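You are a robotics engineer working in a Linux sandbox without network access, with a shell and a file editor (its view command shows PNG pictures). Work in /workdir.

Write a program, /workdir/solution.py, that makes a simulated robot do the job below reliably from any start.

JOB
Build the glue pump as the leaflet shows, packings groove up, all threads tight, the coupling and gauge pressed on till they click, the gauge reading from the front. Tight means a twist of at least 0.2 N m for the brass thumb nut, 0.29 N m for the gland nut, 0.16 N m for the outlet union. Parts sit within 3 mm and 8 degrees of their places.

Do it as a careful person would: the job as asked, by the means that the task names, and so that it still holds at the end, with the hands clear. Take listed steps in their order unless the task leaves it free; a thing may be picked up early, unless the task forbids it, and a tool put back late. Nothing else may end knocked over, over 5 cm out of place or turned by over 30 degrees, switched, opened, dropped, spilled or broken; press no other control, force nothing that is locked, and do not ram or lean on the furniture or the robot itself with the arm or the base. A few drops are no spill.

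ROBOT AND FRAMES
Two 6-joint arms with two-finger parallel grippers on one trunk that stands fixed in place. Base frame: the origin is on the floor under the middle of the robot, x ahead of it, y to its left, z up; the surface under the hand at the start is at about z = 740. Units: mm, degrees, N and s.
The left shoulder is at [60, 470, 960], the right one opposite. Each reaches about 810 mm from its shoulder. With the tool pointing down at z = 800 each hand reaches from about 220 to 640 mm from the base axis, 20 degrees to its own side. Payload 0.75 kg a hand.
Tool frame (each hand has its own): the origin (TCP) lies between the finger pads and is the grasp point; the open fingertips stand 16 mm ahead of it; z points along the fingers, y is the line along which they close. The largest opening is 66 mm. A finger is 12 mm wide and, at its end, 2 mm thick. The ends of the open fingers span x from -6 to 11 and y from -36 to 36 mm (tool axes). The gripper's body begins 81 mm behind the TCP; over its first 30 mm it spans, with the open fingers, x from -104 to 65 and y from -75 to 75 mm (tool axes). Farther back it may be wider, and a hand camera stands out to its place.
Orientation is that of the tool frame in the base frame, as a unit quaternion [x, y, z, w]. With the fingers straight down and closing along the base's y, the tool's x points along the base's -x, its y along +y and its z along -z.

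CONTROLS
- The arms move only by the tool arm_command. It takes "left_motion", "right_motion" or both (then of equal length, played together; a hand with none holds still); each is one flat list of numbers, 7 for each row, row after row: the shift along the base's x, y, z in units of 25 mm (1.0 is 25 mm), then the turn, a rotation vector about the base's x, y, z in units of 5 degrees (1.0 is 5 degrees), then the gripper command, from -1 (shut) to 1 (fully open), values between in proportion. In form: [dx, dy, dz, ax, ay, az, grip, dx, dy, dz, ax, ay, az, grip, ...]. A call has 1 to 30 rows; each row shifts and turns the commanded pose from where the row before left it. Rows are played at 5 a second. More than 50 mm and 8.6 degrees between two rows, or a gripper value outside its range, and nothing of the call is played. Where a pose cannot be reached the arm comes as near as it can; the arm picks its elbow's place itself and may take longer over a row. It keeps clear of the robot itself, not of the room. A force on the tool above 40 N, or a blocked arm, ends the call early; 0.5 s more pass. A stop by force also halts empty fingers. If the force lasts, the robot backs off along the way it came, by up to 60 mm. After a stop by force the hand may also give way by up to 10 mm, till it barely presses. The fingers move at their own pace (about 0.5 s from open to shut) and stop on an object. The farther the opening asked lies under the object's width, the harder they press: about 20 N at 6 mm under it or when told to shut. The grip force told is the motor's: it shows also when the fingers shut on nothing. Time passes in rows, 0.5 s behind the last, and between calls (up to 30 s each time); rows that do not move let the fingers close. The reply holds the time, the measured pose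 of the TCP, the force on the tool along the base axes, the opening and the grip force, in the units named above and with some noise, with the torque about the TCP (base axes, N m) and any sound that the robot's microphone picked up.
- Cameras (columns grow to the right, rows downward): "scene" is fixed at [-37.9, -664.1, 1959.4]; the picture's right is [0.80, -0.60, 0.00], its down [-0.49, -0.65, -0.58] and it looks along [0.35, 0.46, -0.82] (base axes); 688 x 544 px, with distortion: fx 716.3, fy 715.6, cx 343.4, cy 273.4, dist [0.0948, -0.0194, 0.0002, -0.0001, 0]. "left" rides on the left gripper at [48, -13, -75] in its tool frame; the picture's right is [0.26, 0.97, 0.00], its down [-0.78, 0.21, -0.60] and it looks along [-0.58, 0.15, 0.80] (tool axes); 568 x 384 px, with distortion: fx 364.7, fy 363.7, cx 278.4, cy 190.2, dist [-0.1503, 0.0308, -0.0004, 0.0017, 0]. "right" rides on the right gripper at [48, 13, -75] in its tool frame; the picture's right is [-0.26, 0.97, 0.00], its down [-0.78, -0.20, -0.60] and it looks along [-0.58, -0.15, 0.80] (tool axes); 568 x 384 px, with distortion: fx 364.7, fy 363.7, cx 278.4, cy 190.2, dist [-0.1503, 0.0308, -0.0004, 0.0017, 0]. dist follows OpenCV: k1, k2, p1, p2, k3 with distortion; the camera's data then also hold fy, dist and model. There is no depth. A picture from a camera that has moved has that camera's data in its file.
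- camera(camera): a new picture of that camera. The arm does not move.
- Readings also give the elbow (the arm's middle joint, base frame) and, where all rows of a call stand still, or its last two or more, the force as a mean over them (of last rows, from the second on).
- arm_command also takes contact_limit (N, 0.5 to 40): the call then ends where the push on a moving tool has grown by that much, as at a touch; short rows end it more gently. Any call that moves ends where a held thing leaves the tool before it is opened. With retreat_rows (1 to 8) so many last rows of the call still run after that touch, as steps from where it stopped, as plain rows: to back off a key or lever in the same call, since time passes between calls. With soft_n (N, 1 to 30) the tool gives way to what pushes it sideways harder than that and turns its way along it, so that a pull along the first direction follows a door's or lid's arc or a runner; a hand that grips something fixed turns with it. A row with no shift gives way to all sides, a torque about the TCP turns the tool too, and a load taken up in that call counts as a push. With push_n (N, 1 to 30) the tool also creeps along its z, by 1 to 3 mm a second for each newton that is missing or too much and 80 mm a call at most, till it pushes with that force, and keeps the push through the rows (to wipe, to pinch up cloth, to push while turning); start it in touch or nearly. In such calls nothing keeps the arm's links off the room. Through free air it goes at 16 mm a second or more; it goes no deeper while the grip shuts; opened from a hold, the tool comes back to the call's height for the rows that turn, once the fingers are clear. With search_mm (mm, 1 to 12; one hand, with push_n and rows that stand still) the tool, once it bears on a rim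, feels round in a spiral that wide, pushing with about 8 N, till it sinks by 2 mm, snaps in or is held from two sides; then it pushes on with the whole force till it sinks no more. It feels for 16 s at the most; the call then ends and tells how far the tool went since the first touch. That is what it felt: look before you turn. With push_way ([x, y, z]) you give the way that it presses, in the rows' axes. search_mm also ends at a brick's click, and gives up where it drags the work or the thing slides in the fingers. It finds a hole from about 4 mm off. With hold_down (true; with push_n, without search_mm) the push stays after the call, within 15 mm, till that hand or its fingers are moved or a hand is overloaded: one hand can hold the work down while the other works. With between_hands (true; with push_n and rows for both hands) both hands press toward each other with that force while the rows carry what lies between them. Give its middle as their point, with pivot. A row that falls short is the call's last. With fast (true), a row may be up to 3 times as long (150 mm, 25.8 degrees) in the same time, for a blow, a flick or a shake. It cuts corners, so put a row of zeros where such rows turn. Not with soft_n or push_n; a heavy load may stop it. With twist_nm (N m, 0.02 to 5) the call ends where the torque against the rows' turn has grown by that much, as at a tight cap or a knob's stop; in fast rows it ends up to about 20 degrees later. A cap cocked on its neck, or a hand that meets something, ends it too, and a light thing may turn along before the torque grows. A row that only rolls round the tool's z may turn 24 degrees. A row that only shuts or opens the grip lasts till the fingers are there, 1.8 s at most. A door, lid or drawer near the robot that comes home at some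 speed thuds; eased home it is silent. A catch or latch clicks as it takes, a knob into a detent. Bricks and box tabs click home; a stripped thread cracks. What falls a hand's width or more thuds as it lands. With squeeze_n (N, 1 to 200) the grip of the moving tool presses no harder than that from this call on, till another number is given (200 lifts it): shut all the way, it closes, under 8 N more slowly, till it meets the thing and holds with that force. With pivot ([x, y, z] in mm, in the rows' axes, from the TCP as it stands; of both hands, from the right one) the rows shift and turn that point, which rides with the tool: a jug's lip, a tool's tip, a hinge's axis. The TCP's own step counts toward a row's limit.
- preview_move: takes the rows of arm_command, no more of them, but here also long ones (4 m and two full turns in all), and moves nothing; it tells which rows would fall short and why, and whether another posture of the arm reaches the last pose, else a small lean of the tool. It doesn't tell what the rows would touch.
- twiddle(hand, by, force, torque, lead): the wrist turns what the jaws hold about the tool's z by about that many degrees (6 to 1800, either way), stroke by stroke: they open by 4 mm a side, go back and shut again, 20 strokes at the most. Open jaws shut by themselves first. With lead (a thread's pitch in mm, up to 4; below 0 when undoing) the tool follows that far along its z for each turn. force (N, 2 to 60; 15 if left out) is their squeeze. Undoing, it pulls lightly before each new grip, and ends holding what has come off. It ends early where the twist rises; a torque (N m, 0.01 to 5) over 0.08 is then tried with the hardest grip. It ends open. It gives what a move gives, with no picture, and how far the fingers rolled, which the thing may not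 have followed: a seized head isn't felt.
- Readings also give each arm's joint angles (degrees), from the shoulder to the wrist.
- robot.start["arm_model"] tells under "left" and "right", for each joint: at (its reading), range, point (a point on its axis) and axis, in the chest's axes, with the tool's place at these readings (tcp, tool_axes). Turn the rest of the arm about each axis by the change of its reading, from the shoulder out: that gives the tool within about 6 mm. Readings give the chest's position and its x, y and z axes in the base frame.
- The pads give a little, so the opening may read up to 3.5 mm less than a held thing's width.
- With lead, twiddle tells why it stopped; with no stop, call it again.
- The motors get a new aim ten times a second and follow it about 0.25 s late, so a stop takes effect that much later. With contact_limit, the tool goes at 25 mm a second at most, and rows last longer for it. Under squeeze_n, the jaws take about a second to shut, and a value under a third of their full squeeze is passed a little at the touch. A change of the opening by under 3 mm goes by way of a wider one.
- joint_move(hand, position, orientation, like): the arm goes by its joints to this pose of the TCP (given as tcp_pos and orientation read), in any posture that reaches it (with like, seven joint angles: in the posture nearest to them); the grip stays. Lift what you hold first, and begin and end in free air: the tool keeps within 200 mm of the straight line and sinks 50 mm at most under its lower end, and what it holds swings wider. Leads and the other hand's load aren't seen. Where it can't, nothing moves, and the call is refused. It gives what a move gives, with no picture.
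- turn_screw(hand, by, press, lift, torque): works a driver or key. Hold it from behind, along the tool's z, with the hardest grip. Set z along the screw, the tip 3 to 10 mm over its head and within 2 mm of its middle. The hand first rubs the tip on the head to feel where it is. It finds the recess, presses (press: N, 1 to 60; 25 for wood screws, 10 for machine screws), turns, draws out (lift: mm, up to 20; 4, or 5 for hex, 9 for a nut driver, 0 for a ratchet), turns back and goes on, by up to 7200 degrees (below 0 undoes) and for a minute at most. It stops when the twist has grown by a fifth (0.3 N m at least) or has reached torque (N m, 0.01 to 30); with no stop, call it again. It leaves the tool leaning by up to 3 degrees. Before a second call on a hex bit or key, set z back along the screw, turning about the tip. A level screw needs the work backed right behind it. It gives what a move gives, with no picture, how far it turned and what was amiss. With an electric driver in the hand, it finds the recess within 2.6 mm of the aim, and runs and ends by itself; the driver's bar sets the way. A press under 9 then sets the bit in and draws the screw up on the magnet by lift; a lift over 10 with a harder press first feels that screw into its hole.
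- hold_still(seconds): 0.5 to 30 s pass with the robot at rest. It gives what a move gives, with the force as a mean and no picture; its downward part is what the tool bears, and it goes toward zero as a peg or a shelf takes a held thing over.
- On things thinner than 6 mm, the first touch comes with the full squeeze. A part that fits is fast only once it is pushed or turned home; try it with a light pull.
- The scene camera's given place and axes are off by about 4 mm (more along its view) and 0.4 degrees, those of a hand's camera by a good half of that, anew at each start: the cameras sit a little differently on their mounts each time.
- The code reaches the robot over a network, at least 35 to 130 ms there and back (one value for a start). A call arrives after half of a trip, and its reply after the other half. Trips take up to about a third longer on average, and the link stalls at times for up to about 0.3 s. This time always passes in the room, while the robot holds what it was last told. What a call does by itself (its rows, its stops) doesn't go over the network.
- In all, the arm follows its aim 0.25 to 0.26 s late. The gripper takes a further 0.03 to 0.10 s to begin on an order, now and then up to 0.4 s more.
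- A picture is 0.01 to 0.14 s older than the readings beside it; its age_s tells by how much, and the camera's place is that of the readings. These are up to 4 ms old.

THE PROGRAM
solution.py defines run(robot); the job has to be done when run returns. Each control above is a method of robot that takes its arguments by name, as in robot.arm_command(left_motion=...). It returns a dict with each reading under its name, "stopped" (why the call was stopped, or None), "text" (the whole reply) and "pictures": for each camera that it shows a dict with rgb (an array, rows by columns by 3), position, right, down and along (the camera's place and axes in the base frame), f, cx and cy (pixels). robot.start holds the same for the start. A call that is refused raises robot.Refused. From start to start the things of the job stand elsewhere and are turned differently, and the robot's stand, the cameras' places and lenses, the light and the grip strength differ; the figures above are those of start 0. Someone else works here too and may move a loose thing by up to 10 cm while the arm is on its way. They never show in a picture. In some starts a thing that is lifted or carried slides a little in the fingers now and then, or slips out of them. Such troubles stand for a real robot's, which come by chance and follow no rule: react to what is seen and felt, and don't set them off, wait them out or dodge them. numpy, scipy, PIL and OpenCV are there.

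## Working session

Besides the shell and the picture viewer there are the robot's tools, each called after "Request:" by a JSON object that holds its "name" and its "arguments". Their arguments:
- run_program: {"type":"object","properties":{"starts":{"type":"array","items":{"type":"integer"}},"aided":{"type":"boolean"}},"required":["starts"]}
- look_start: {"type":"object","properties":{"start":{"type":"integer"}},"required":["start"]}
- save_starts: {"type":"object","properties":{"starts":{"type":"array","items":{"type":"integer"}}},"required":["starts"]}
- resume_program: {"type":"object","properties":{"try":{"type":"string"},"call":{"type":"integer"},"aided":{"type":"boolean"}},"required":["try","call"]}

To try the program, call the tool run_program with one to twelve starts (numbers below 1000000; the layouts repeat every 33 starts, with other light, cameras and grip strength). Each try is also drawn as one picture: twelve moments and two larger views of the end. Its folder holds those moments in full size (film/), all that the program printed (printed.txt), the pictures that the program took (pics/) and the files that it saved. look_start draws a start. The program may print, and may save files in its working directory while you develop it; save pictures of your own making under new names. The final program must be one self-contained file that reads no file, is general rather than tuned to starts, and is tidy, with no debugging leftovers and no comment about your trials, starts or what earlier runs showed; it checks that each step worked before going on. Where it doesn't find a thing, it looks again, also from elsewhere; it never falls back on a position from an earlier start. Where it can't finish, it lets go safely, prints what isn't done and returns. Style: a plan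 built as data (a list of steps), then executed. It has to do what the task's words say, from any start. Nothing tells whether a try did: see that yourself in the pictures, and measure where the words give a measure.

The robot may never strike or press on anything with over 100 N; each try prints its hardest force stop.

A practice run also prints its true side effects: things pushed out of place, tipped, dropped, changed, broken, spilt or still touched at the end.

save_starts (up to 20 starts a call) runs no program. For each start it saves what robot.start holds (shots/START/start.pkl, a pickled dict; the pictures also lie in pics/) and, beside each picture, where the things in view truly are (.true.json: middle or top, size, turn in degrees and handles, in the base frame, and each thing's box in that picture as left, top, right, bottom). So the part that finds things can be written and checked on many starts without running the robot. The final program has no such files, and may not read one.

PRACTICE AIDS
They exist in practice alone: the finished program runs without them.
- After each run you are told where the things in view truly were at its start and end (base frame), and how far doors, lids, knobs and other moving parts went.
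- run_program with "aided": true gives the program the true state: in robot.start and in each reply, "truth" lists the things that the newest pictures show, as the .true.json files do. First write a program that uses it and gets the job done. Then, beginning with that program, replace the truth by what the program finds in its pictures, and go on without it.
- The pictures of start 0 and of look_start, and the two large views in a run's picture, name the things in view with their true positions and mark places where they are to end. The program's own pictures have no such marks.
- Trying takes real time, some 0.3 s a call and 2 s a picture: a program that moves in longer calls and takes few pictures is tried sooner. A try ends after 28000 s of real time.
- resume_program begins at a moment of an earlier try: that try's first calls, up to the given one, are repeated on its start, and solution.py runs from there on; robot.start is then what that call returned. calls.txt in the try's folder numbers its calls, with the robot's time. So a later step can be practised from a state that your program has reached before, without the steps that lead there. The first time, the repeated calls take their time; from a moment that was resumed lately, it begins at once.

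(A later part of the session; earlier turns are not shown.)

```bash
cd /workdir; cat src/b_shapes.py src/c_sight.py
```

```text
from a_arm import *
from functools import lru_cache
from scipy.spatial import ConvexHull


# ------------------------------------------------------------------ the parts

class Kind:
    """A sort of part: turned outlines of (radius, height), listed outward over the top and on round.

    A corner with a third entry is too faint to look for. face: the height and the radii of the round top face.
    """

    def __init__(self, name, colour=None, face=None, profile=(), ball=0.0, pieces=(), lines=(), ground=None, period=0):
        self.name, self.colour, self.face, self.ball = name, colour, face, ball
        self.pieces, self.period = pieces, period
        self.ground = ground or face and ("table", face[2] + 8)
        if ball:
            profile = [(0.97 * ball * np.sin(a), ball * (1 + 0.97 * np.cos(a)), 0) for a in np.linspace(0, np.pi, 9)]
        self.cones, self.rings = np.zeros((0, 6)), np.zeros((0, 6))
        self.lines = np.array(lines, float).reshape(-1, 6)
        if len(profile):
            corners = np.array([corner[:2] for corner in profile], float)
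            following = np.roll(corners, -1, 0)
            out = (following - corners)[:, ::-1] * [-1, 1] / norm(following - corners, axis=1)[:, None]
            out += np.roll(out, 1, 0)
            sharp = [len(corner) == 2 and corner[0] > 0 for corner in profile]
            self.cones = np.c_[0 * corners, corners, following][corners[:, 0] + following[:, 0] > 0.01]
            self.rings = np.c_[0 * corners, corners, out / norm(out, axis=1)[:, None]][sharp]
        for piece, (x, y, z) in pieces:
            self.cones = np.vstack([self.cones, piece.cones + [x, y, 0, z, 0, z]])
            self.rings = np.vstack([self.rings, piece.rings + [x, y, 0, z, 0, 0]])
            self.lines = np.vstack([self.lines, piece.lines + [x, y, z] * 2])
        self.height = self.cones[:, 3].max()
        self.radius = (norm(self.cones[:, :2], axis=1) + self.cones[:, [2, 4]].max(1)).max()
        self.mark = np.array([0, 0, face[0] if face else self.height])

    def rests(self, steepest=180):
        """The ways in which it can lie on a table: (tilt, height of the middle of its underside)."""
        if self.ball or self.pieces or self is GASKET:
            return [(0, 0.0)]
        radii, heights = (np.linspace(self.cones[:, k], self.cones[:, k + 2], 21)[1::2] for k in (2, 3))
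        centre = np.array([0, np.average(heights, weights=radii ** 2 * (self.cones[:, 3] - self.cones[:, 5]))])
        corners = np.vstack([self.cones[:, 2:4], self.cones[:, 2:4] * [-1, 1]])
        hull, rests = ConvexHull(corners), []
        for ends, (out, up, offset) in zip(corners[hull.simplices], hull.equations):
            along = (ends - centre) @ [up, -out] / (-offset - up * centre[1])
            if out > -1e-6 and min(along) < -0.15 and max(along) > 0.15:
                rests.append((round(np.degrees(np.arccos(-up))), -offset))
        return sorted(rest for rest in rests if rest[0] <= steepest)

    @lru_cache(None)
    def columns(self):
        """Upright cylinders (x, y, radius, top) that together hold it."""
        tops = {}
        for x, y, r, z in self.cones[:, :4]:
            tops[x, y, r] = max(z, tops.get((x, y, r), 0))
        if self.ground and self.ground[0] == "green":
            tops.update({(x, y, 27): PLATE for x in np.linspace(-100, 100, 7) for y in (-27, 11, 49)})
        if self is CASTING:
            tops.update({(0.65 * x, 0.65 * y, 10): 19 for x, y, _ in CORNERS})
        return np.array([(x, y, r, z) for (x, y, r), z in tops.items()
                         if not any(key[:2] == (x, y) and key[2] > r and top >= z for key, top in tops.items())])

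    def blocks(self, starts, ways):
        """Which of these rays, in the part's own frame, hit it."""
        cx, cy, r0, z0, r1, z1 = self.cones.T
        (x, y, z), (dx, dy, dz) = starts.T[:, :, None], ways.T[:, :, None]
        x, y, flat = x - cx, y - cy, z0 == z1
        slope = (r1 - r0) / np.where(flat, 1, z1 - z0)
        r, dr = r0 + slope * (z - z0), slope * dz
        a, b, c = dx * dx + dy * dy - dr * dr + 1e-12, x * dx + y * dy - r * dr, x * x + y * y - r * r
        root = np.sqrt(np.maximum(b * b - a * c, 0))
        t = (z0 - z) / (dz + 1e-12)
        r = np.hypot(x + t * dx, y + t * dy)
        hit = flat & (t > 0) & ((r - r0) * (r - r1) <= 0)
        for t in (-b - root) / a, (-b + root) / a:
            hit |= ~flat & (root > 0) & (t > 0) & ((z + t * dz - z0) * (z + t * dz - z1) <= 0)
        return hit.any(1)

    def outline(self, eye, step):
        """Points and tangents of the edges that show from eye, in the part's own frame."""
        edges = []
        for x, y, r, z, out, up in self.rings:
            count = max(10, int(2 * np.pi * r / step))
            angles = (np.arange(count) + 0.5) * 2 * np.pi / count
            radial = np.c_[np.cos(angles), np.sin(angles), 0 * angles]
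            edges.append(np.c_[radial * r + [x, y, z], cross(UP, radial), radial * out + up * UP])
        lines = [(line[:3], line[3:], UP) for line in self.lines]
        for x, y, r, top, r1, bottom in self.cones:
            away = eye[:2] - [x, y]
            if r == r1 and top - bottom > 4 and norm(away) > 1.3 * r:
                for side in -1, 1:
                    radial = spin(heading(away) + side * np.degrees(np.arccos(r / norm(away))))[:, 0]
                    lines.append((radial * r + [x, y, bottom], radial * r + [x, y, top], radial))
        for start, end, out in lines:
            count = max(1, int(norm(end - start) / step / 2))
            points = start + (np.arange(count)[:, None] + 0.5) / count * (end - start)
            edges.append(np.c_[points, np.tile(np.r_[(end - start) / norm(end - start), out], (count, 1))])
        if self.ball:
            # A polished ball shows its rim and, more clearly, the mirrored horizon.
            toward = (eye - self.ball * UP) / norm(eye - self.ball * UP)
            angles = np.linspace(0, 2 * np.pi, max(20, int(5 * self.ball / step)), endpoint=False)
            level = np.c_[np.cos(angles), np.sin(angles), 0 * angles]
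            for out in toward + level, cross(toward, level[::2]):
                out /= norm(out, axis=1)[:, None]
                along = np.roll(out, 1, 0) - np.roll(out, -1, 0)
                edges.append(np.c_[self.ball * (UP + out), along / norm(along, axis=1)[:, None], out])
        points, tangents, out = np.split(np.vstack(edges), 3, axis=1)
        shows = ~self.blocks(points + 0.12 * out, eye - points)
        return points[shows], tangents[shows]


class Body:
    """A part at a place: base is the middle of its underside."""

    def __init__(self, kind, base, axes=np.eye(3)):
        self.kind, self.base, self.axes = kind, np.array(base, float), axes
        self.support = self.shown = self.evidence = 0.0
        self.unrest = 0  # the largest tilt that a knock or a fall may have given it

    def point(self, *local):
        return self.base + self.axes @ np.array(local, float)

    def mark(self):
        return self.point(*self.kind.mark)

    def middle(self):
        return self.point(0, 0, self.kind.height / 2)

    def heading(self):
        return heading(self.axes[:, 1]) - 90

    def tilt(self):
        return np.degrees(np.arccos(np.clip(self.axes[2, 2], -1, 1)))

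    def blocks(self, points, eye):
        return self.kind.blocks((points - self.base) @ self.axes, (eye - points) @ self.axes)

    def columns(self):
        """Upright cylinders (x, y, radius, top) that together hold it."""
        kind, (upright, aside) = self.kind, (abs(self.axes[2, 2]), norm(self.axes[:2, 2]))
        if self.tilt() > 25:
            top = self.middle()[2] + upright * kind.height / 2 + aside * kind.radius
            return np.array([[*self.middle()[:2], np.hypot(aside * kind.height / 2, kind.radius), top]])
        columns = kind.columns()
        return np.insert(self.base + columns[:, [0, 1, 3]] @ self.axes.T, 2, columns[:, 2], axis=1)


def resting(kind, rest, bearing, spot):
    """The part lying in one of its ways, its middle over a spot of the ground, its top toward bearing."""
    axes = spin(bearing) @ turn([0, rest[0], 0])
    return Body(kind, spot + rest[1] * UP - axes[:, 2] * [1, 1, 0] * kind.height / 2, axes)


def polygon(corners):
    return [(*a, *b) for a, b in zip(corners, corners[1:] + corners[:1])]


PACKING = [(6.4, 0), (6.4, 8), (8.4, 8), (9.7, 5, 0), (11.1, 8), (13, 8), (13, 0)]
SEAT = Kind("valve seat", "white", (16, 8.8, 15), [(5.8, 0), (5.8, 13), (8.8, 16), (15, 16), (15, 0)])
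LARGE_BALL = Kind("large ball", "bright", (13, 0, 6.8), ball=9.5)
SMALL_BALL = Kind("small ball", "bright", (9.6, 0, 5), ball=7)
CAGE = Kind("ball cage", "brass", (34, 0, 17.6), [(0, 34), (17.2, 34), (18.5, 32.7), (18.5, 0), (15.4, 0), (15.4, 31, 0), (0, 31)])
CYLINDER = Kind("cylinder", "steel", (76, 19.4, 22),
                [(19.4, 0, 0), (19.4, 76), (22, 76), (22, 62.3), (27, 62.3), (27, 59, 0), (23.6, 59, 0), (23.6, 0)])
GASKET = Kind("gasket", "orange", (8, 22.6, 27.4), [(22.6, 0), (22.6, 8), (27.4, 8), (27.4, 0)])
PISTON = Kind("piston", "white", (16, 0, 19), [(0, 101), (4, 101), (6, 98), (6, 16), (19, 16), (19, 0), (0, 0)])
NUT = Kind("thumb nut", "brass", (15, 4.3, 13.2),
           [(4.3, 0), (4.3, 15), (13.2, 15), (13.5, 5.5), (8.5, 5), (8.5, 0)])
RING = Kind("support ring", "brass", (8, 6.6, 13), [(6.3, 0), (6.3, 7), (7.5, 8), (13, 8), (13, 0)])
BLUE = Kind("blue packing", "blue", (8, 6.4, 13), PACKING)
WHITE = Kind("white packing", "white", (8, 6.4, 13), PACKING)
GLAND = Kind("gland nut", "brass", (22, 6.7, 22.7), [(6.7, 16, 0), (6.7, 22), (22.8, 22), (22.8, 0), (18.5, 0), (18.5, 16, 0)])
COUPLING = Kind("coupling", "red", (24.5, 0, 10), [(0, 24.5), (10, 24.5), (10, 21.3), (7.5, 21.3, 0), (7.5, 17.4, 0), (11, 17.4),
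                                                   (11, 0), (6.5, 0), (6.5, 11, 0), (0, 11)])
UNION = Kind("outlet union", "steel", (29, 0, 15), [(0, 45), (4, 45), (4, 31), (15, 29), (15, 0), (11.5, 0), (11.5, 25, 0), (0, 25)])
GAUGE = Kind("gauge", "white", (30, 20, 22.3), [(0, 30), (20, 30), (22.3, 29.5), (22.3, 27.5, 0), (22, 27.4, 0), (22, 14.3), (19.5, 12.3),
                                                (11.5, 12.3), (11.5, 0), (5.5, 0), (4.3, 1.5), (4.3, 12, 0), (0, 12)], period=360)
BOX = Kind("stuffing box", "steel", (43, 14, 18), [(13.5, 14, 0), (13.5, 41.5), (15, 43), (18, 43), (18, 19, 0), (28.5, 19), (28.5, 0)])
EAR = Kind("ear", "green", (17.3, 4.8, 12.5), [(4.8, 6, 0), (4.8, 17.3), (12.5, 17.3), (12.5, 6)])
POCKET = Kind("pocket", "steel", (26, 15.5, 19), [(5.8, 20), (15.5, 20.1, 0), (15.5, 26), (19, 26), (19, 20)])
STUD = Kind("stud", "steel", (121, 0, 3.5), [(0, 121), (2.9, 121), (4, 119.5, 0), (4, 97, 0), (6.5, 97), (6.5, 20), (0, 20)])
BOSS = Kind("outlet boss", "steel", (34, 4.3, 11), [(4.3, 20, 0), (4.3, 32), (6.5, 34), (11, 34), (11, 20)])
NIPPLE = Kind("gauge nipple", "brass", (38, 0, 2.6), [(0, 38), (2.6, 38), (4, 36, 0), (4, 27.5), (7.7, 27.4, 0), (7.7, 20, 0), (0, 20)],
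              lines=polygon([spin(angle) @ [9, 0, 27.5] for angle in range(30, 360, 60)]))
NEEDLE = 225
CORNERS = [spin(angle)[:, 0] * 58 for angle in (90, 210, 330)]
BOSS_AT, NIPPLE_AT, PLATE = (98, 10, 0), (-96.5, 10, 0), 20
CASTING = Kind("top casting", "steel", BOX.face, pieces=[(BOX, (0, 0, 0))] + [(EAR, at) for at in CORNERS], ground=("table", 48), period=120)
PLATE_EDGES = polygon([(-122, -49, 18), (122, -49, 18), (122, 71, 18), (-122, 71, 18)])


def pump_of(pieces):
    return Kind("pump foot", "steel", POCKET.face, pieces=pieces, lines=PLATE_EDGES, ground=("green", 28))


FOOT = pump_of([(POCKET, (0, 0, 0)), (BOSS, BOSS_AT), (NIPPLE, NIPPLE_AT)] + [(STUD, at) for at in CORNERS])
LOOSE = {SEAT: 1, LARGE_BALL: 1, CAGE: 1, CYLINDER: 1, GASKET: 1, PISTON: 1, CASTING: 1, NUT: 3, RING: 1,
         BLUE: 2, WHITE: 1, GLAND: 1, COUPLING: 1, SMALL_BALL: 1, UNION: 1, GAUGE: 1}
from b_shapes import *
import copy
from scipy import fft, special


# ------------------------------------------------------------------ the pictures

FINGER = np.array([(16, -0.3, 9.2, 0, 2), (-25, -17, 19, 3.5, 18), (-36, -21, 27, 4.5, 23),
                   (-48, -26, 30, 6, 26), (-58, -23, 24, 7, 26.5)])


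def sample(picture, pixels):
    grid = pixels.reshape(-1, pixels.shape[-2], 2).astype(np.float32)
    found = cv2.remap(picture, grid, None, cv2.INTER_LINEAR, borderMode=cv2.BORDER_REPLICATE)
    return found.reshape(pixels.shape[:-1] + picture.shape[2:])


def edge_field(picture):
    """Each pixel's edge direction as a doubled angle, of length near 1 on a clear edge."""
    dx, dy = (cv2.Sobel(picture, -1, a, 1 - a, scale=1 / 8) for a in (1, 0))
    xx, yy, xy = (cv2.transform(a * b, np.ones((1, 3))) for a, b in ((dx, dx), (dy, dy), (dx, dy)))
    return np.dstack([xx - yy, 2 * xy]) / (xx + yy + 50)[..., None]


class View:
    """One picture of a hand's camera, and where that camera truly was."""

    def __init__(self, arm, picture):
        self.arm, self.opening, self.rgb = arm, arm.opening, picture["rgb"]
        self.focus = np.array([picture["f"], picture.get("fy", picture["f"])])
        self.middle, self.lens = np.array([picture["cx"], picture["cy"]]), np.array(picture["dist"], float)
        hand = camera_axes(picture) @ arm.mount[1].T
        self.joints = arm.inverse(picture["position"] - hand @ arm.mount[0], hand, arm.joints)
        self.place()
        self.free = self.beside_fingers()

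    @property
    @lru_cache(2)
    def picture(self):
        return cv2.GaussianBlur(self.rgb.astype(np.float32), (0, 0), 0.7)

    @property
    @lru_cache(2)
    def field(self):
        return cv2.GaussianBlur(edge_field(self.picture), (0, 0), 1)

    def place(self):
        errors, mount = self.arm.errors, self.arm.mount
        self.at, self.hand, self.jacobian = self.arm.truly(self.joints)
        self.eye = self.at + self.hand @ (mount[0] + errors[6:9])
        self.axes = self.hand @ turn(errors[9:12]) @ mount[1]

    def imagined(self, joints, opening):
        """What this camera would take in from another posture."""
        view = copy.copy(self)
        view.joints, view.opening = joints, opening
        view.place()
        if opening != self.opening:
            view.free = view.beside_fingers()
        return view

    def pixels(self, points):
        local = (points - self.eye) @ self.axes
        x, y = (np.clip(local[..., k] / np.maximum(local[..., 2], 1), -1.5, 1.5) for k in (0, 1))
        (k1, k2, p1, p2, k3), r = self.lens, x * x + y * y
        gain = 1 + r * (k1 + r * (k2 + r * k3)) + 2 * (p1 * y + p2 * x)
        return np.stack([x * gain + p2 * r, y * gain + p1 * r], -1) * self.focus + self.middle

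    def beside_fingers(self):
        free = np.zeros(self.rgb.shape[:2], np.uint8)
        free[1:-1, 1:-1] = 1
        for side in -1, 1:
            for pair in zip(FINGER, FINGER[1:]):
                corners = np.array([(x, side * (self.opening / 2 + y), row[0])
                                    for row in pair for x in row[1:3] for y in row[3:]])
                hull = cv2.convexHull(self.pixels(self.at + corners @ self.hand.T).astype(np.int32))
                cv2.fillConvexPoly(free, hull, 0)
        return cv2.erode(free, cv2.getStructuringElement(cv2.MORPH_ELLIPSE, (11, 11)))

    def shows(self, pixels):
        return sample(self.free, pixels) > 0

    def edges(self, body, others=(), spacing=3.0, near=None):
        """The body's visible edge points, their pixels, the normals there, and the visible share."""
        step = spacing * norm(body.mark() - self.eye) / self.focus[0]
        points, tangents = body.kind.outline((self.eye - body.base) @ body.axes, step)
        points, tangents = body.base + points @ body.axes.T, tangents @ body.axes.T
        if near:
            close = norm(points - near[0], axis=1) < near[1]
            points, tangents = points[close], tangents[close]
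        if not len(points):
            return points, points[:, :2], points[:, :2], 0.0
        pixels = self.pixels(points)
        along = self.pixels(points + 0.1 * tangents) - pixels
        normals = along[:, ::-1] * [-1, 1] / (norm(along, axis=1)[:, None] + 1e-9)
        keep = self.shows(pixels)
        for other in others:
            keep[keep] = ~other.blocks(points[keep] + 0.004 * (self.eye - points[keep]), self.eye)
        return points[keep], pixels[keep], normals[keep], keep.mean()

    def search(self, body, others, reach, near=None):
        """The shift of the body, across the line of sight, that lays its edges on the picture's."""
        _, pixels, normals, _ = self.edges(body, others, 4.0, near)
        if len(pixels) < 8:
            return 0.0, np.zeros(3)
        depth = max((body.mark() - self.eye) @ self.axes[:, 2], 50)
        reach = int(reach * self.focus[0] / depth) + 2
        steps = np.arange(-reach, reach + 1, 1 + reach // 16)
        shifts = np.stack(np.meshgrid(steps, steps), -1).reshape(-1, 2)
        doubled = np.c_[normals[:, 0] ** 2 - normals[:, 1] ** 2, 2 * normals.prod(1)]
        scores = (sample(self.field, pixels + shifts[:, None]) * doubled).sum(2).mean(1)
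        best = np.argmax(scores - 0.03 * (norm(shifts, axis=1) / reach) ** 2)
        level = np.eye(3)[:2]
        rates = self.pixels(body.mark() + level) - self.pixels(body.mark())
        return scores[best], np.linalg.lstsq(rates.T, shifts[best], rcond=None)[0] @ level

    def nearest_edges(self, pixels, normals, width):
        """How far along each normal the picture's edge lies, and how clear it is."""
        offsets = np.arange(-width - 1.5, width + 1.51, 0.5)
        across, along = pixels[:, None] + offsets[:, None] * normals[:, None], normals[:, None, ::-1] * [1, -1]
        profile = sum(sample(self.picture, across + k * along) for k in (-1, 0, 1)) / 3
        slope, offsets = norm(profile[:, 2:] - profile[:, :-2], axis=2), offsets[2:-2]
        before, here, after = slope[:, :-2], slope[:, 1:-1], slope[:, 2:]
        merit = (here >= before) * (here > after) * np.sqrt(here) * np.exp(-(offsets / width) ** 2)
        best = np.arange(len(merit)), merit.argmax(1)
        before, here, after, found = before[best], here[best], after[best], merit[best] > 0
        miss = offsets[best[1]] + found * 0.25 * (before - after) / np.minimum(before - 2 * here + after, -1e-6)
        return miss, found * here ** 2 / (here ** 2 + 64)

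    def fit(self, guess, others=(), reach=0.0, doubt=(5, 5, 0.01, 0.01, 0.01, 3), frame=np.eye(3), near=None):
        """The pose near guess that the picture shows. doubt: mm along and degrees about frame's axes."""
        body = Body(guess.kind, guess.base, guess.axes)
        if reach:
            body.base += self.search(body, others, reach, near)[1]
        prior, moved = np.diag(np.r_[doubt[:3], np.radians(doubt[3:])] ** -2.0), np.zeros(6)
        for width in 3.5, 2.5, 2.0, 1.5, 1.5:
            points, pixels, normals, body.shown = self.edges(body, others, near=near)
            if len(points) < 12:
                body.support = body.evidence = 0.0
                return body
            miss, clear = self.nearest_edges(pixels, normals, width)
            rates = np.stack([((self.pixels(points + 0.01 * way) - pixels) * normals).sum(1) for way in np.eye(3)], 1)
            mark = body.mark()
            rates = 100 * np.c_[rates @ frame, cross(points - mark, rates) @ frame]
            step = np.zeros(6)
            for _ in range(3):
                weights = clear / (1 + ((miss - rates @ step) / (0.4 * width)) ** 2) / 4
                step = np.linalg.solve((rates.T * weights) @ rates + prior, (rates.T * weights) @ miss - prior @ moved)
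            moved += step
            rotation = turn(np.degrees(frame @ step[3:]))
            body.axes, body.base = rotation @ body.axes, mark + frame @ step[:3] + rotation @ (body.base - mark)
            body.support = np.mean(clear * np.exp(-(miss - rates @ step) ** 2))
            body.evidence = (body.support - 0.3) * len(points)
        return body

    def lying_at(self, kind, spot, others, reach, rests):
        """The part in that of its resting poses, its middle on the line of sight to spot, which the picture bears out best."""
        guesses = []
        for rest in rests:
            rise = resting(kind, rest, 0, spot).middle()[2] - spot[2]
            under = spot + (self.eye - spot) * [1, 1, 0] * rise / (self.eye - spot)[2]
            turned = []
            for bearing in range(0, kind.period if kind.pieces else 360 if rest[0] % 180 else 1, 12):
                body = resting(kind, rest, bearing, under)
                score, shift = self.search(body, others, reach)
                body.base += shift
                turned.append((score, body))
            guesses += sorted(turned, key=lambda guess: -guess[0])[:4]
        return max((self.fit(body, others, doubt=(5, 5, 0.5, 1, 1, 8)) for _, body in guesses), key=lambda fit: fit.evidence)

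    def table_colour(self):
        """The table is the bluest large surface in a picture."""
        colours = cv2.blur(self.rgb, (5, 5))[::4, ::4][self.free[::4, ::4] > 0]
        colours = colours[colours[:, 1] > 55]
        if len(colours) < 100:
            return np.array([130, 150, 165])
        blueness = tint_of(colours) @ [-1, 1] - abs(tint_of(colours).sum(1) + 0.07) / 2
        return np.median(colours[abs(blueness - np.percentile(blueness, 85)) < 0.05], 0)

    def has_colour(self, body):
        """Whether a small part shows its colour; the larger ones are known well enough by their edges."""
        kind = body.kind
        if kind.ball or kind.height > 25:
            return True
        points = np.array([(r0 + r1) / 2 * CIRCLE + (z0 + z1) / 2 * UP for _, _, r0, z0, r1, z1 in kind.cones])
        pixels = self.pixels(body.base + points @ body.axes.T)
        like, shown = likeness(sample(self.picture, pixels), self.table_colour())[kind.colour], self.shows(pixels)
        return like[shown].sum() > 0.55 * shown.sum()

    def turned_to_fit(self, body):
        """How well each heading, in steps of one degree, lays the body's edges on the picture's."""
        points, tangents = body.kind.outline(UP * 1e4, 4.0)
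        spins = np.array([spin(angle).T for angle in range(360)])
        pixels = self.pixels(body.base + points @ spins)
        x, y = np.moveaxis(self.pixels(body.base + (points + 0.1 * tangents) @ spins) - pixels, -1, 0)
        field = sample(cv2.GaussianBlur(self.field, (0, 0), 1.1), pixels)
        agreement = (field[..., 0] * (y * y - x * x) - field[..., 1] * 2 * x * y) / (x * x + y * y + 1e-9)
        return ((agreement - 0.1) * self.shows(pixels)).mean(1)

    def needle(self, gauge):
        """How red the dial is along each heading, in steps of one degree."""
        spokes = np.array([spin(angle)[:, 0] for angle in range(360)])[:, None] * np.arange(6, 15, 0.5)[:, None]
        pixels = self.pixels(gauge.mark() + spokes)
        red = tint_of(sample(self.picture, pixels))[..., 0]
        return ndimage.gaussian_filter1d(((red - np.median(red)) * self.shows(pixels)).mean(1), 2, mode="wrap")

    def candidates(self, kinds):
        """Places on the table where a round top face of these kinds seems to lie."""
        height, size = self.eye[2] - TABLE, 600
        scale, nadir = height / 300, self.eye[:2]
        ahead = self.axes[:2, 2] / max(-self.axes[2, 2], 0.5)
        corner = nadir + ahead * height * 0.8 - size / 2 * scale
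        grid = np.dstack([*np.meshgrid(np.arange(size), np.arange(size), indexing="ij")]) * scale + corner
        pixels = self.pixels(np.dstack([grid, np.full((size, size), TABLE)]))
        flat, free = sample(self.picture, pixels), self.shows(pixels)
        kx, ky = np.meshgrid(fft.fftfreq(size), fft.rfftfreq(size), indexing="ij")
        k, angle = (2 * np.pi * np.hypot(kx, ky) + 1e-6).astype(np.float32), np.arctan2(ky, kx).astype(np.float32)
        field, soft = edge_field(flat) * free[..., None], np.exp(-0.3 * k * k)
        edges = soft * (fft.rfft2(field[..., 1]) * np.sin(2 * angle) - fft.rfft2(field[..., 0]) * np.cos(2 * angle))
        tints = {name: soft * fft.rfft2(like * free) for name, like in likeness(flat, self.table_colour()).items()}
        for kind in kinds:
            z, inner, outer = kind.face
            grow = height / (height - z)
            radii = [r * grow / scale * k for r in (inner, outer) if r]
            rings = fft.irfft2(edges * sum(special.j0(x) - 2 * special.j1(x) / x for x in radii)) / len(radii)
            tint = fft.irfft2(tints[kind.colour] * special.j0((inner + outer) / 2 * grow / scale * k))
            around = fft.irfft2(tints[kind.ground[0]] * special.j0(kind.ground[1] * grow / scale * k))
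            score = rings * (0.15 + 0.85 * tint) * np.clip(around / (0.85 if kind.ball else 0.6) + 0.1, 0, 1)
            peaks = np.argwhere((score == cv2.dilate(score, np.ones((15, 15)))) & (score > 0.22))
            for peak in sorted(peaks, key=lambda at: -score[tuple(at)])[:LOOSE.get(kind, 1) + 3]:
                yield score[tuple(peak)], Body(kind, [*nadir + (grid[tuple(peak)] - nadir) / grow, TABLE])


def tint_of(rgb):
    """Redness and blueness against green, which do not change with the brightness."""
    logs = np.log(np.asarray(rgb, np.float32) + 8)
    return logs[..., [0, 2]] - logs[..., 1:2]


def likeness(rgb, table):
    """How much each pixel looks like each of the materials."""
    red, blue = np.moveaxis(tint_of(rgb) - tint_of(table), -1, 0)
    light = rgb[..., 1] / np.float32(table[1])
    glare = np.clip((rgb.min(-1) - 205) / 30, 0, 1)

    def within(value, low, high, soft=0.06):
        return np.clip(np.minimum(value - low, high - value) / soft + 0.5, 0, 1)

    return {"table": within(red, -0.13, 0.08, 0.04) * within(blue, -0.07, 0.1, 0.04) * within(light, 0.5, 9),
            "black": within(light, -1, 0.55) * within(blue, -0.15, 0.2),
            "bright": within(light / (cv2.medianBlur(rgb[..., 1].astype(np.uint8), 31) + 1.0) * table[1], 1.08, 9, 0.15)
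            * within(blue, -0.3, 0.1),
            "steel": within(red, -0.2, 0.24) * within(blue, -0.2, 0.15),
            "white": np.maximum(within(red - blue, 0.09, 0.42) * within(blue, -0.24, 0.03), glare),
            "brass": np.maximum(within(red, 0.1, 0.55) * within(blue, -1.4, -0.2), 0.7 * glare),
            "orange": within(red, 0.5, 1.3) * within(blue, -1.5, -0.33),
            "red": within(red, 0.6, 3) * within(blue, -0.75, 0.3),
            "blue": within(red, -2, -0.25) * within(blue, 0.15, 1),
            "green": within(red, -0.8, -0.04) * within(blue, -0.6, -0.16)}
```

```bash
cd /workdir; cat src/d_world.py
```

```text
from c_sight import *
from scipy.optimize import linear_sum_assignment


# ------------------------------------------------------------------ the table

AT_TIPS = 48


class Sighting:
    """Where one picture showed a part, kept in the camera's frame so that calibration can move it."""

    def __init__(self, view, body, merit, landmark=None):
        self.view, self.kind, self.merit, self.landmark = view, body.kind, merit, landmark
        self.local = (body.mark() - view.eye) @ view.axes

    def ray(self):
        return self.view.axes @ self.local

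    def place(self):
        ray = self.ray()
        return self.view.eye + ray * (TABLE + self.kind.mark[2] - self.view.eye[2]) / ray[2] - self.kind.mark


def calibrate(arms, sightings, tolerance):
    """Fits the arms' joint and camera errors, and the landmarks' places, to the sightings."""
    landmarks = list({id(s.landmark): s.landmark for s in sightings}.values())
    prior = np.tile(np.array([0.6, 0.6, 0.6, 2, 2, 2, 1.5, 1.5, 1.5, 0.3, 0.3, 0.3, 5, 1.5, 1.5]), 2) ** -2
    for _ in range(3):
        normal = np.diag(np.r_[prior, np.full(2 * len(landmarks), 1e-4)])
        pull = np.r_[-prior * np.concatenate([arm.errors for arm in arms]), np.zeros(2 * len(landmarks))]
        for sighting in sightings:
            view, ray = sighting.view, sighting.ray()
            depth, lever = norm(ray), view.eye + ray - view.at
            sight = np.outer(ray, ray) / depth ** 2
            whiten = (np.eye(3) - sight) / (0.1 + depth / 1200) + sight / (depth * (0.01 + depth / 1500 / sighting.kind.face[2]))
            miss = whiten @ (sighting.landmark.mark() - view.eye - ray)
            rates, first, own = np.zeros((3, len(pull))), 15 * arms.index(view.arm), 30 + 2 * landmarks.index(sighting.landmark)
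            rates[:, first:first + 15] = np.c_[np.radians(view.jacobian[:3] + cross(view.jacobian[3:].T, lever).T),
                                               view.hand, np.radians(cross(view.hand.T, ray).T), np.eye(3)]
            rates[:, own:own + 2] = -np.eye(3)[:, :2]
            rates, weight = whiten @ rates, 1 / (1 + miss @ miss / tolerance ** 2)
            normal += weight * rates.T @ rates
            pull += weight * rates.T @ miss
            sighting.miss = miss
        step = np.linalg.solve(normal, pull)
        for arm, change in zip(arms, step[:30].reshape(2, 15)):
            arm.errors += change
        for landmark, change in zip(landmarks, step[30:].reshape(-1, 2)):
            landmark.base[:2] += change
        for view in {s.view for s in sightings}:
            view.place()
    return normal


def gather(sightings, radius):
    """Gives the sightings of one part a common landmark; returns those seen more than once."""
    kept, left = [], [(s, s.place()) for s in sightings]
    while left:
        groups = [[(s, p) for s, p in left if s.kind is seed.kind and norm(p - at) < radius] for seed, at in left]
        group = max(groups, key=lambda members: sum(s.merit for s, _ in members))
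        if len(group) < 2:
            break
        landmark = Body(group[0][0].kind, np.median([p for _, p in group], 0))
        for sighting, _ in group:
            sighting.landmark = landmark
            kept.append(sighting)
        left = [(s, p) for s, p in left if not any(s is member for member, _ in group)]
    return kept


def sightings_in(view, kinds):
    """All that looks like one of these kinds of part, the likeliest first."""
    found = []
    for score, guess in view.candidates(kinds):
        core = guess.kind.pieces[0][0] if guess.kind.pieces else guess.kind
        body = view.fit(Body(core, guess.base), reach=2, doubt=(5, 5, 4, 1, 1, 1))
        if score * body.support > 0.1:
            found.append(Sighting(view, Body(guess.kind, body.base, body.axes), score * body.support))
    found.sort(key=lambda s: -s.merit * (0.3 if s.kind.ball else 1))
    kept = []
    for sighting in found:
        ray = sighting.ray() / norm(sighting.ray())
        rivals = [other for other in kept if norm(cross(ray, other.ray())) < 0.8 * other.kind.face[2] + 5]
        if all(other.kind.ball or (sighting.merit > 0.7 * other.merit and not sighting.kind.ball) for other in rivals):
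            kept.append(sighting)
    return kept


def name_parts(sightings, kinds):
    """One place for each of the kinds listed, so that the sightings agree best with them."""
    spots = []
    for sighting in sorted(sightings, key=lambda s: -s.merit):
        near = [spot for spot in spots if norm(spot[0].place() - sighting.place()) < 12]
        near[0].append(sighting) if near else spots.append([sighting])
    merits = np.array([[sum(s.merit for s in spot if s.kind is kind) for kind in kinds] for spot in spots])
    parts = []
    for row, column in zip(*linear_sum_assignment(np.sqrt(merits.reshape(-1, len(kinds))), maximize=True)):
        if merits[row, column] > 0.17:
            own = [s for s in spots[row] if s.kind is kinds[column]]
            parts.append(Body(kinds[column], np.average([s.place() for s in own], 0, [s.merit ** 3 for s in own])))
    return parts


class World:
    """What is known of the table: the parts, the wall, the leaflet and the arms' errors."""

    CELL = 5.0
    GRID = np.dstack([*np.mgrid[150:900:CELL, -650:850:CELL], np.full((150, 300), TABLE)])

    def __init__(self, arms):
        self.arms, self.parts, self.pump = arms, [], None
        self.bare = np.zeros(self.GRID.shape[:2], bool)

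    def take_stock(self, views, sightings):
        """Calibrates the arms on the survey's pictures and lists their parts; tells whether all were found."""
        clear = [s for s in sightings if s.merit > 0.25 and not s.kind.ball]
        for radius, tolerance in (30, 15), (20, 6), (10, 3), (5, 2):
            calibrate(self.arms, gather(clear, radius), tolerance)
        kinds = [FOOT] + [kind for kind, count in LOOSE.items() for _ in range(count)]
        tall = [part for part in name_parts(sightings, kinds) if part.kind.height > 40]
        for part in tall:
            self.find_heading(part, views)
        sightings = [s for s in sightings if not s.kind.ball or not any(
            part.blocks(s.place() + s.kind.mark + np.eye(3) * 2, s.view.eye).any() for part in tall)]
        self.parts = name_parts(sightings, kinds)
        for part in self.parts:
            self.find_heading(part, views)
        anchors = []
        for part in self.parts:
            for kind, at in part.kind.pieces or [(part.kind, (0, 0, 0))]:
                landmark = Body(kind, part.point(*at), part.axes) if part.kind.pieces else part
                anchors += self.anchors(views, landmark, [other for other in self.parts if other is not part])
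        calibrate(self.arms, anchors, 2)
        for part in self.parts:
            if part.kind.pieces:
                self.refit(part, views)
        self.map_table(views)
        self.pump = next((part for part in self.parts if part.kind is FOOT), None)
        if self.pump:
            shown, edgy = sum(self.ground_in(view).astype(int) for view in views)
            self.marked = ndimage.binary_dilation(edgy > 0.35 * shown)
        return len(self.parts) == len(kinds)

    @staticmethod
    def anchors(views, landmark, others):
        """The close, clear sightings of a landmark."""
        mark = landmark.mark()
        others = [other for other in others if norm(other.base - landmark.base) < other.kind.radius + other.kind.height + 30]
        for view in views:
            if not landmark.kind.ball and norm(mark - view.eye) < 480 and view.shows(view.pixels(mark[None]))[0]:
                body = view.fit(landmark, others, doubt=(2, 2, 3, 0.2, 0.2, 1))
                if body.support > 0.45 and body.shown > 0.7:
                    yield Sighting(view, body, body.support, landmark)

    @staticmethod
    def find_heading(part, views):
        near = [view for view in views if norm(part.mark() - view.eye) < 480] or views
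        if part.kind is GAUGE:
            part.axes = spin(np.argmax(sum(view.needle(part) for view in near)) - NEEDLE)
        elif part.kind.pieces:
            part.axes = spin(np.argmax(sum(view.turned_to_fit(part) for view in near)))

    @staticmethod
    def refit(part, views):
        fits = [view.fit(part, reach=2) for view in views if norm(part.mark() - view.eye) < 480]
        best = max(fits + [part], key=lambda fit: fit.support * fit.shown)
        part.base, part.axes = best.base, best.axes

    def map_table(self, views):
        """Finds the bare table, and from it the wall at its end and the leaflet."""
        x, y = self.GRID[..., 0], self.GRID[..., 1]
        surely = (x > 380) & (y > -400) & (y < 580) & ((x < 570) | (abs(y - 50) > 280))
        for view in views:
            pixels = view.pixels(self.GRID)
            seen = view.shows(pixels) & (norm(self.GRID - view.eye, axis=2) < 520)
            colours = sample(cv2.blur(view.rgb, (3, 3)), pixels)
            table = seen & (likeness(colours, view.table_colour())["table"] > 0.5) & (colours.min(2) < 235)
            if (seen & surely).sum() > 500 and table[seen & surely].mean() > 0.4:
                self.bare |= ndimage.binary_opening(table, iterations=2)
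        ends = (y[0] > 560) & (self.bare[(x[:, 0] > 350) & (x[:, 0] < 750)].mean(0) < 0.25)
        self.wall = y[0][ends].min(initial=850) - self.CELL
        taken = ~self.bare
        for *at, radius, _ in pillars_of(self.parts):
            taken &= norm(self.GRID[..., :2] - at, axis=2) > radius + 12
        leaflet = ndimage.binary_opening(taken & (x > 530) & (y > -300) & (y < 400), iterations=5)
        leaflet = leaflet.astype(np.uint8)
        if leaflet.any():
            cv2.fillConvexPoly(leaflet, cv2.convexHull(cv2.findNonZero(leaflet)), 1)
        self.from_leaflet = (ndimage.distance_transform_edt(1 - leaflet) - ndimage.distance_transform_edt(leaflet)) * self.CELL
        self.from_clutter = (ndimage.distance_transform_edt(~ndimage.binary_opening(taken, iterations=2)) - 0.5) * self.CELL

    def distances(self, field, points):
        return ndimage.map_coordinates(field, ((points[:, :2] - self.GRID[0, 0, :2]) / self.CELL).T, order=1, mode="nearest")

    def room(self, points):
        """How far these points keep from the wall and the leaflet, which leans back."""
        leaflet = self.distances(self.from_leaflet, points) + np.minimum((points[:, 2] - TABLE) / 5, 15)
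        return min((self.wall - points[:, 1]).min(), leaflet.min())

    def crowding(self, points, pillars):
        """A penalty for these points of a hand coming near the pillars, other clutter, the wall or the leaflet."""
        height = points[:, 2] - TABLE
        gaps = [np.maximum(self.distances(self.from_clutter, points), height - 13).min() + 4, height[AT_TIPS:].min() + 4]
        aside, over = gaps_between(points, pillars, 8, 6)
        gaps.append(np.maximum(aside, 1.5 * over).min(initial=99))
        return max(8 - min(gaps), 0) ** 2 * 1.5 + max(35 - self.room(points), 0) ** 2 / 10

    def ground(self, points):
        """The spots of the table, or of the pump's foot, under these points."""
        on_plate = (abs((points - self.pump.base) @ self.pump.axes[:, :2] - [0, 11]) < [115, 53]).all(-1)
        return points * [1, 1, 0] + np.multiply.outer(TABLE + PLATE * on_plate, UP)

    def ground_in(self, view):
        """The cells of the ground that the view shows clear of the known parts, and those of them that show an edge."""
        clear, cells = view.free.copy(), self.ground(self.GRID)
        for part in self.parts:
            for x, y, radius, top in part.columns():
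                if part is not self.pump or top > TABLE + PLATE + 1:
                    rims = [[x, y, z] + (radius + 3) * CIRCLE for z in (self.ground(np.array([x, y, 0]))[2], top + 2)]
                    cv2.fillConvexPoly(clear, cv2.convexHull(view.pixels(np.vstack(rims)).astype(np.int32)), 0)
        pixels = view.pixels(cells)
        shown = (sample(cv2.erode(clear, np.ones((9, 9))), pixels) > 0) & (norm(cells - view.eye, axis=2) < 520)
        return np.array([shown, shown & (sample(cv2.dilate(norm(view.field, axis=2), np.ones((5, 5))), pixels) > 0.4)])

    def strays(self, view):
        """Spots of the ground on which the view shows something new."""
        found = self.ground_in(view)[1] & ~self.marked & (self.from_clutter > 6)
        labels = ndimage.label(ndimage.binary_dilation(found, iterations=2))[0] * found
        sizes = np.bincount(labels[found], minlength=1)
        return [self.ground(self.GRID[labels == label].mean(0)) for label in np.argsort(-sizes)[:5] if sizes[label] > 3]

    def free_spots(self, part, wanted, *ways):
        """A few places on the bare table, with the wanted room round them, well within the reach of the arms."""
        spots = self.GRID[::4, ::4].reshape(-1, 3)
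        room = np.minimum(self.distances(self.from_clutter, spots), spots[:, 0] - 230)
        for *at, radius, top in pillars_of(self.parts):
            room = np.minimum(room, norm(spots[:, :2] - at, axis=1) - radius - min(top - TABLE, 90) / 3)
        room -= part.kind.radius
        costs = np.maximum(wanted - room, 0) ** 2 / 5 + 1e4 * (room < 12) + norm(spots - part.base, axis=1) / 50
        for arm, lean in ways:
            reach = norm((spots - arm.shoulder)[:, :2], axis=1) - WRIST * np.sin(np.radians(abs(lean)))
            costs += np.maximum(reach - 500, 0) ** 2 / 150
        for _ in range(3):
            spot = spots[costs.argmin()]
            if costs.min() < 1e4:
                yield spot
            costs += 1e4 * (norm(spots - spot, axis=1) < 60)


def pillars_of(bodies):
    return np.vstack([np.zeros((0, 4))] + [body.columns() for body in bodies])


def gaps_between(points, pillars, wide, high):
    """How far beside and above each pillar each point lies, for those that may come that near."""
    points = points[points[:, 2] < pillars[:, 3].max(initial=0) + high]
    reach = pillars[:, 2:3] + wide
    near = (pillars[:, :2] + reach > points[:, :2].min(0, initial=1e4)) & (pillars[:, :2] - reach < points[:, :2].max(0, initial=-1e4))
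    x, y, radius, top = pillars[near.all(1)].T[:, :, None]
    return np.hypot(points[:, 0] - x, points[:, 1] - y) - radius, points[:, 2] - top


@lru_cache(None)
def hand_points(opening):
    """Points over the hand's surface, in the tool's frame; the first AT_TIPS of them lie on the fingertips."""
    stations = np.array([[np.interp(-z, -FINGER[:, 0], column) for column in FINGER.T] for z in np.arange(16, -78, -6)])
    points = [(x, side * (opening / 2 + y), z) for z, x0, x1, *ys in stations for x in np.linspace(x0, x1, 4)
              for y in ys for side in (-1, 1)]
    for x0, x1, half, z0, z1 in ((-20, 20, 76, -100, -80), (42, 66, 25, -93, -72), (-112, -20, 32, -140, -79),
                                 (-35, 35, 35, -220, -100)):
        points += [(x, y, z) for x in np.linspace(x0, x1, 7) for y in np.linspace(-half, half, 9) for z in (z0, z1)]
    return np.array(points)
```

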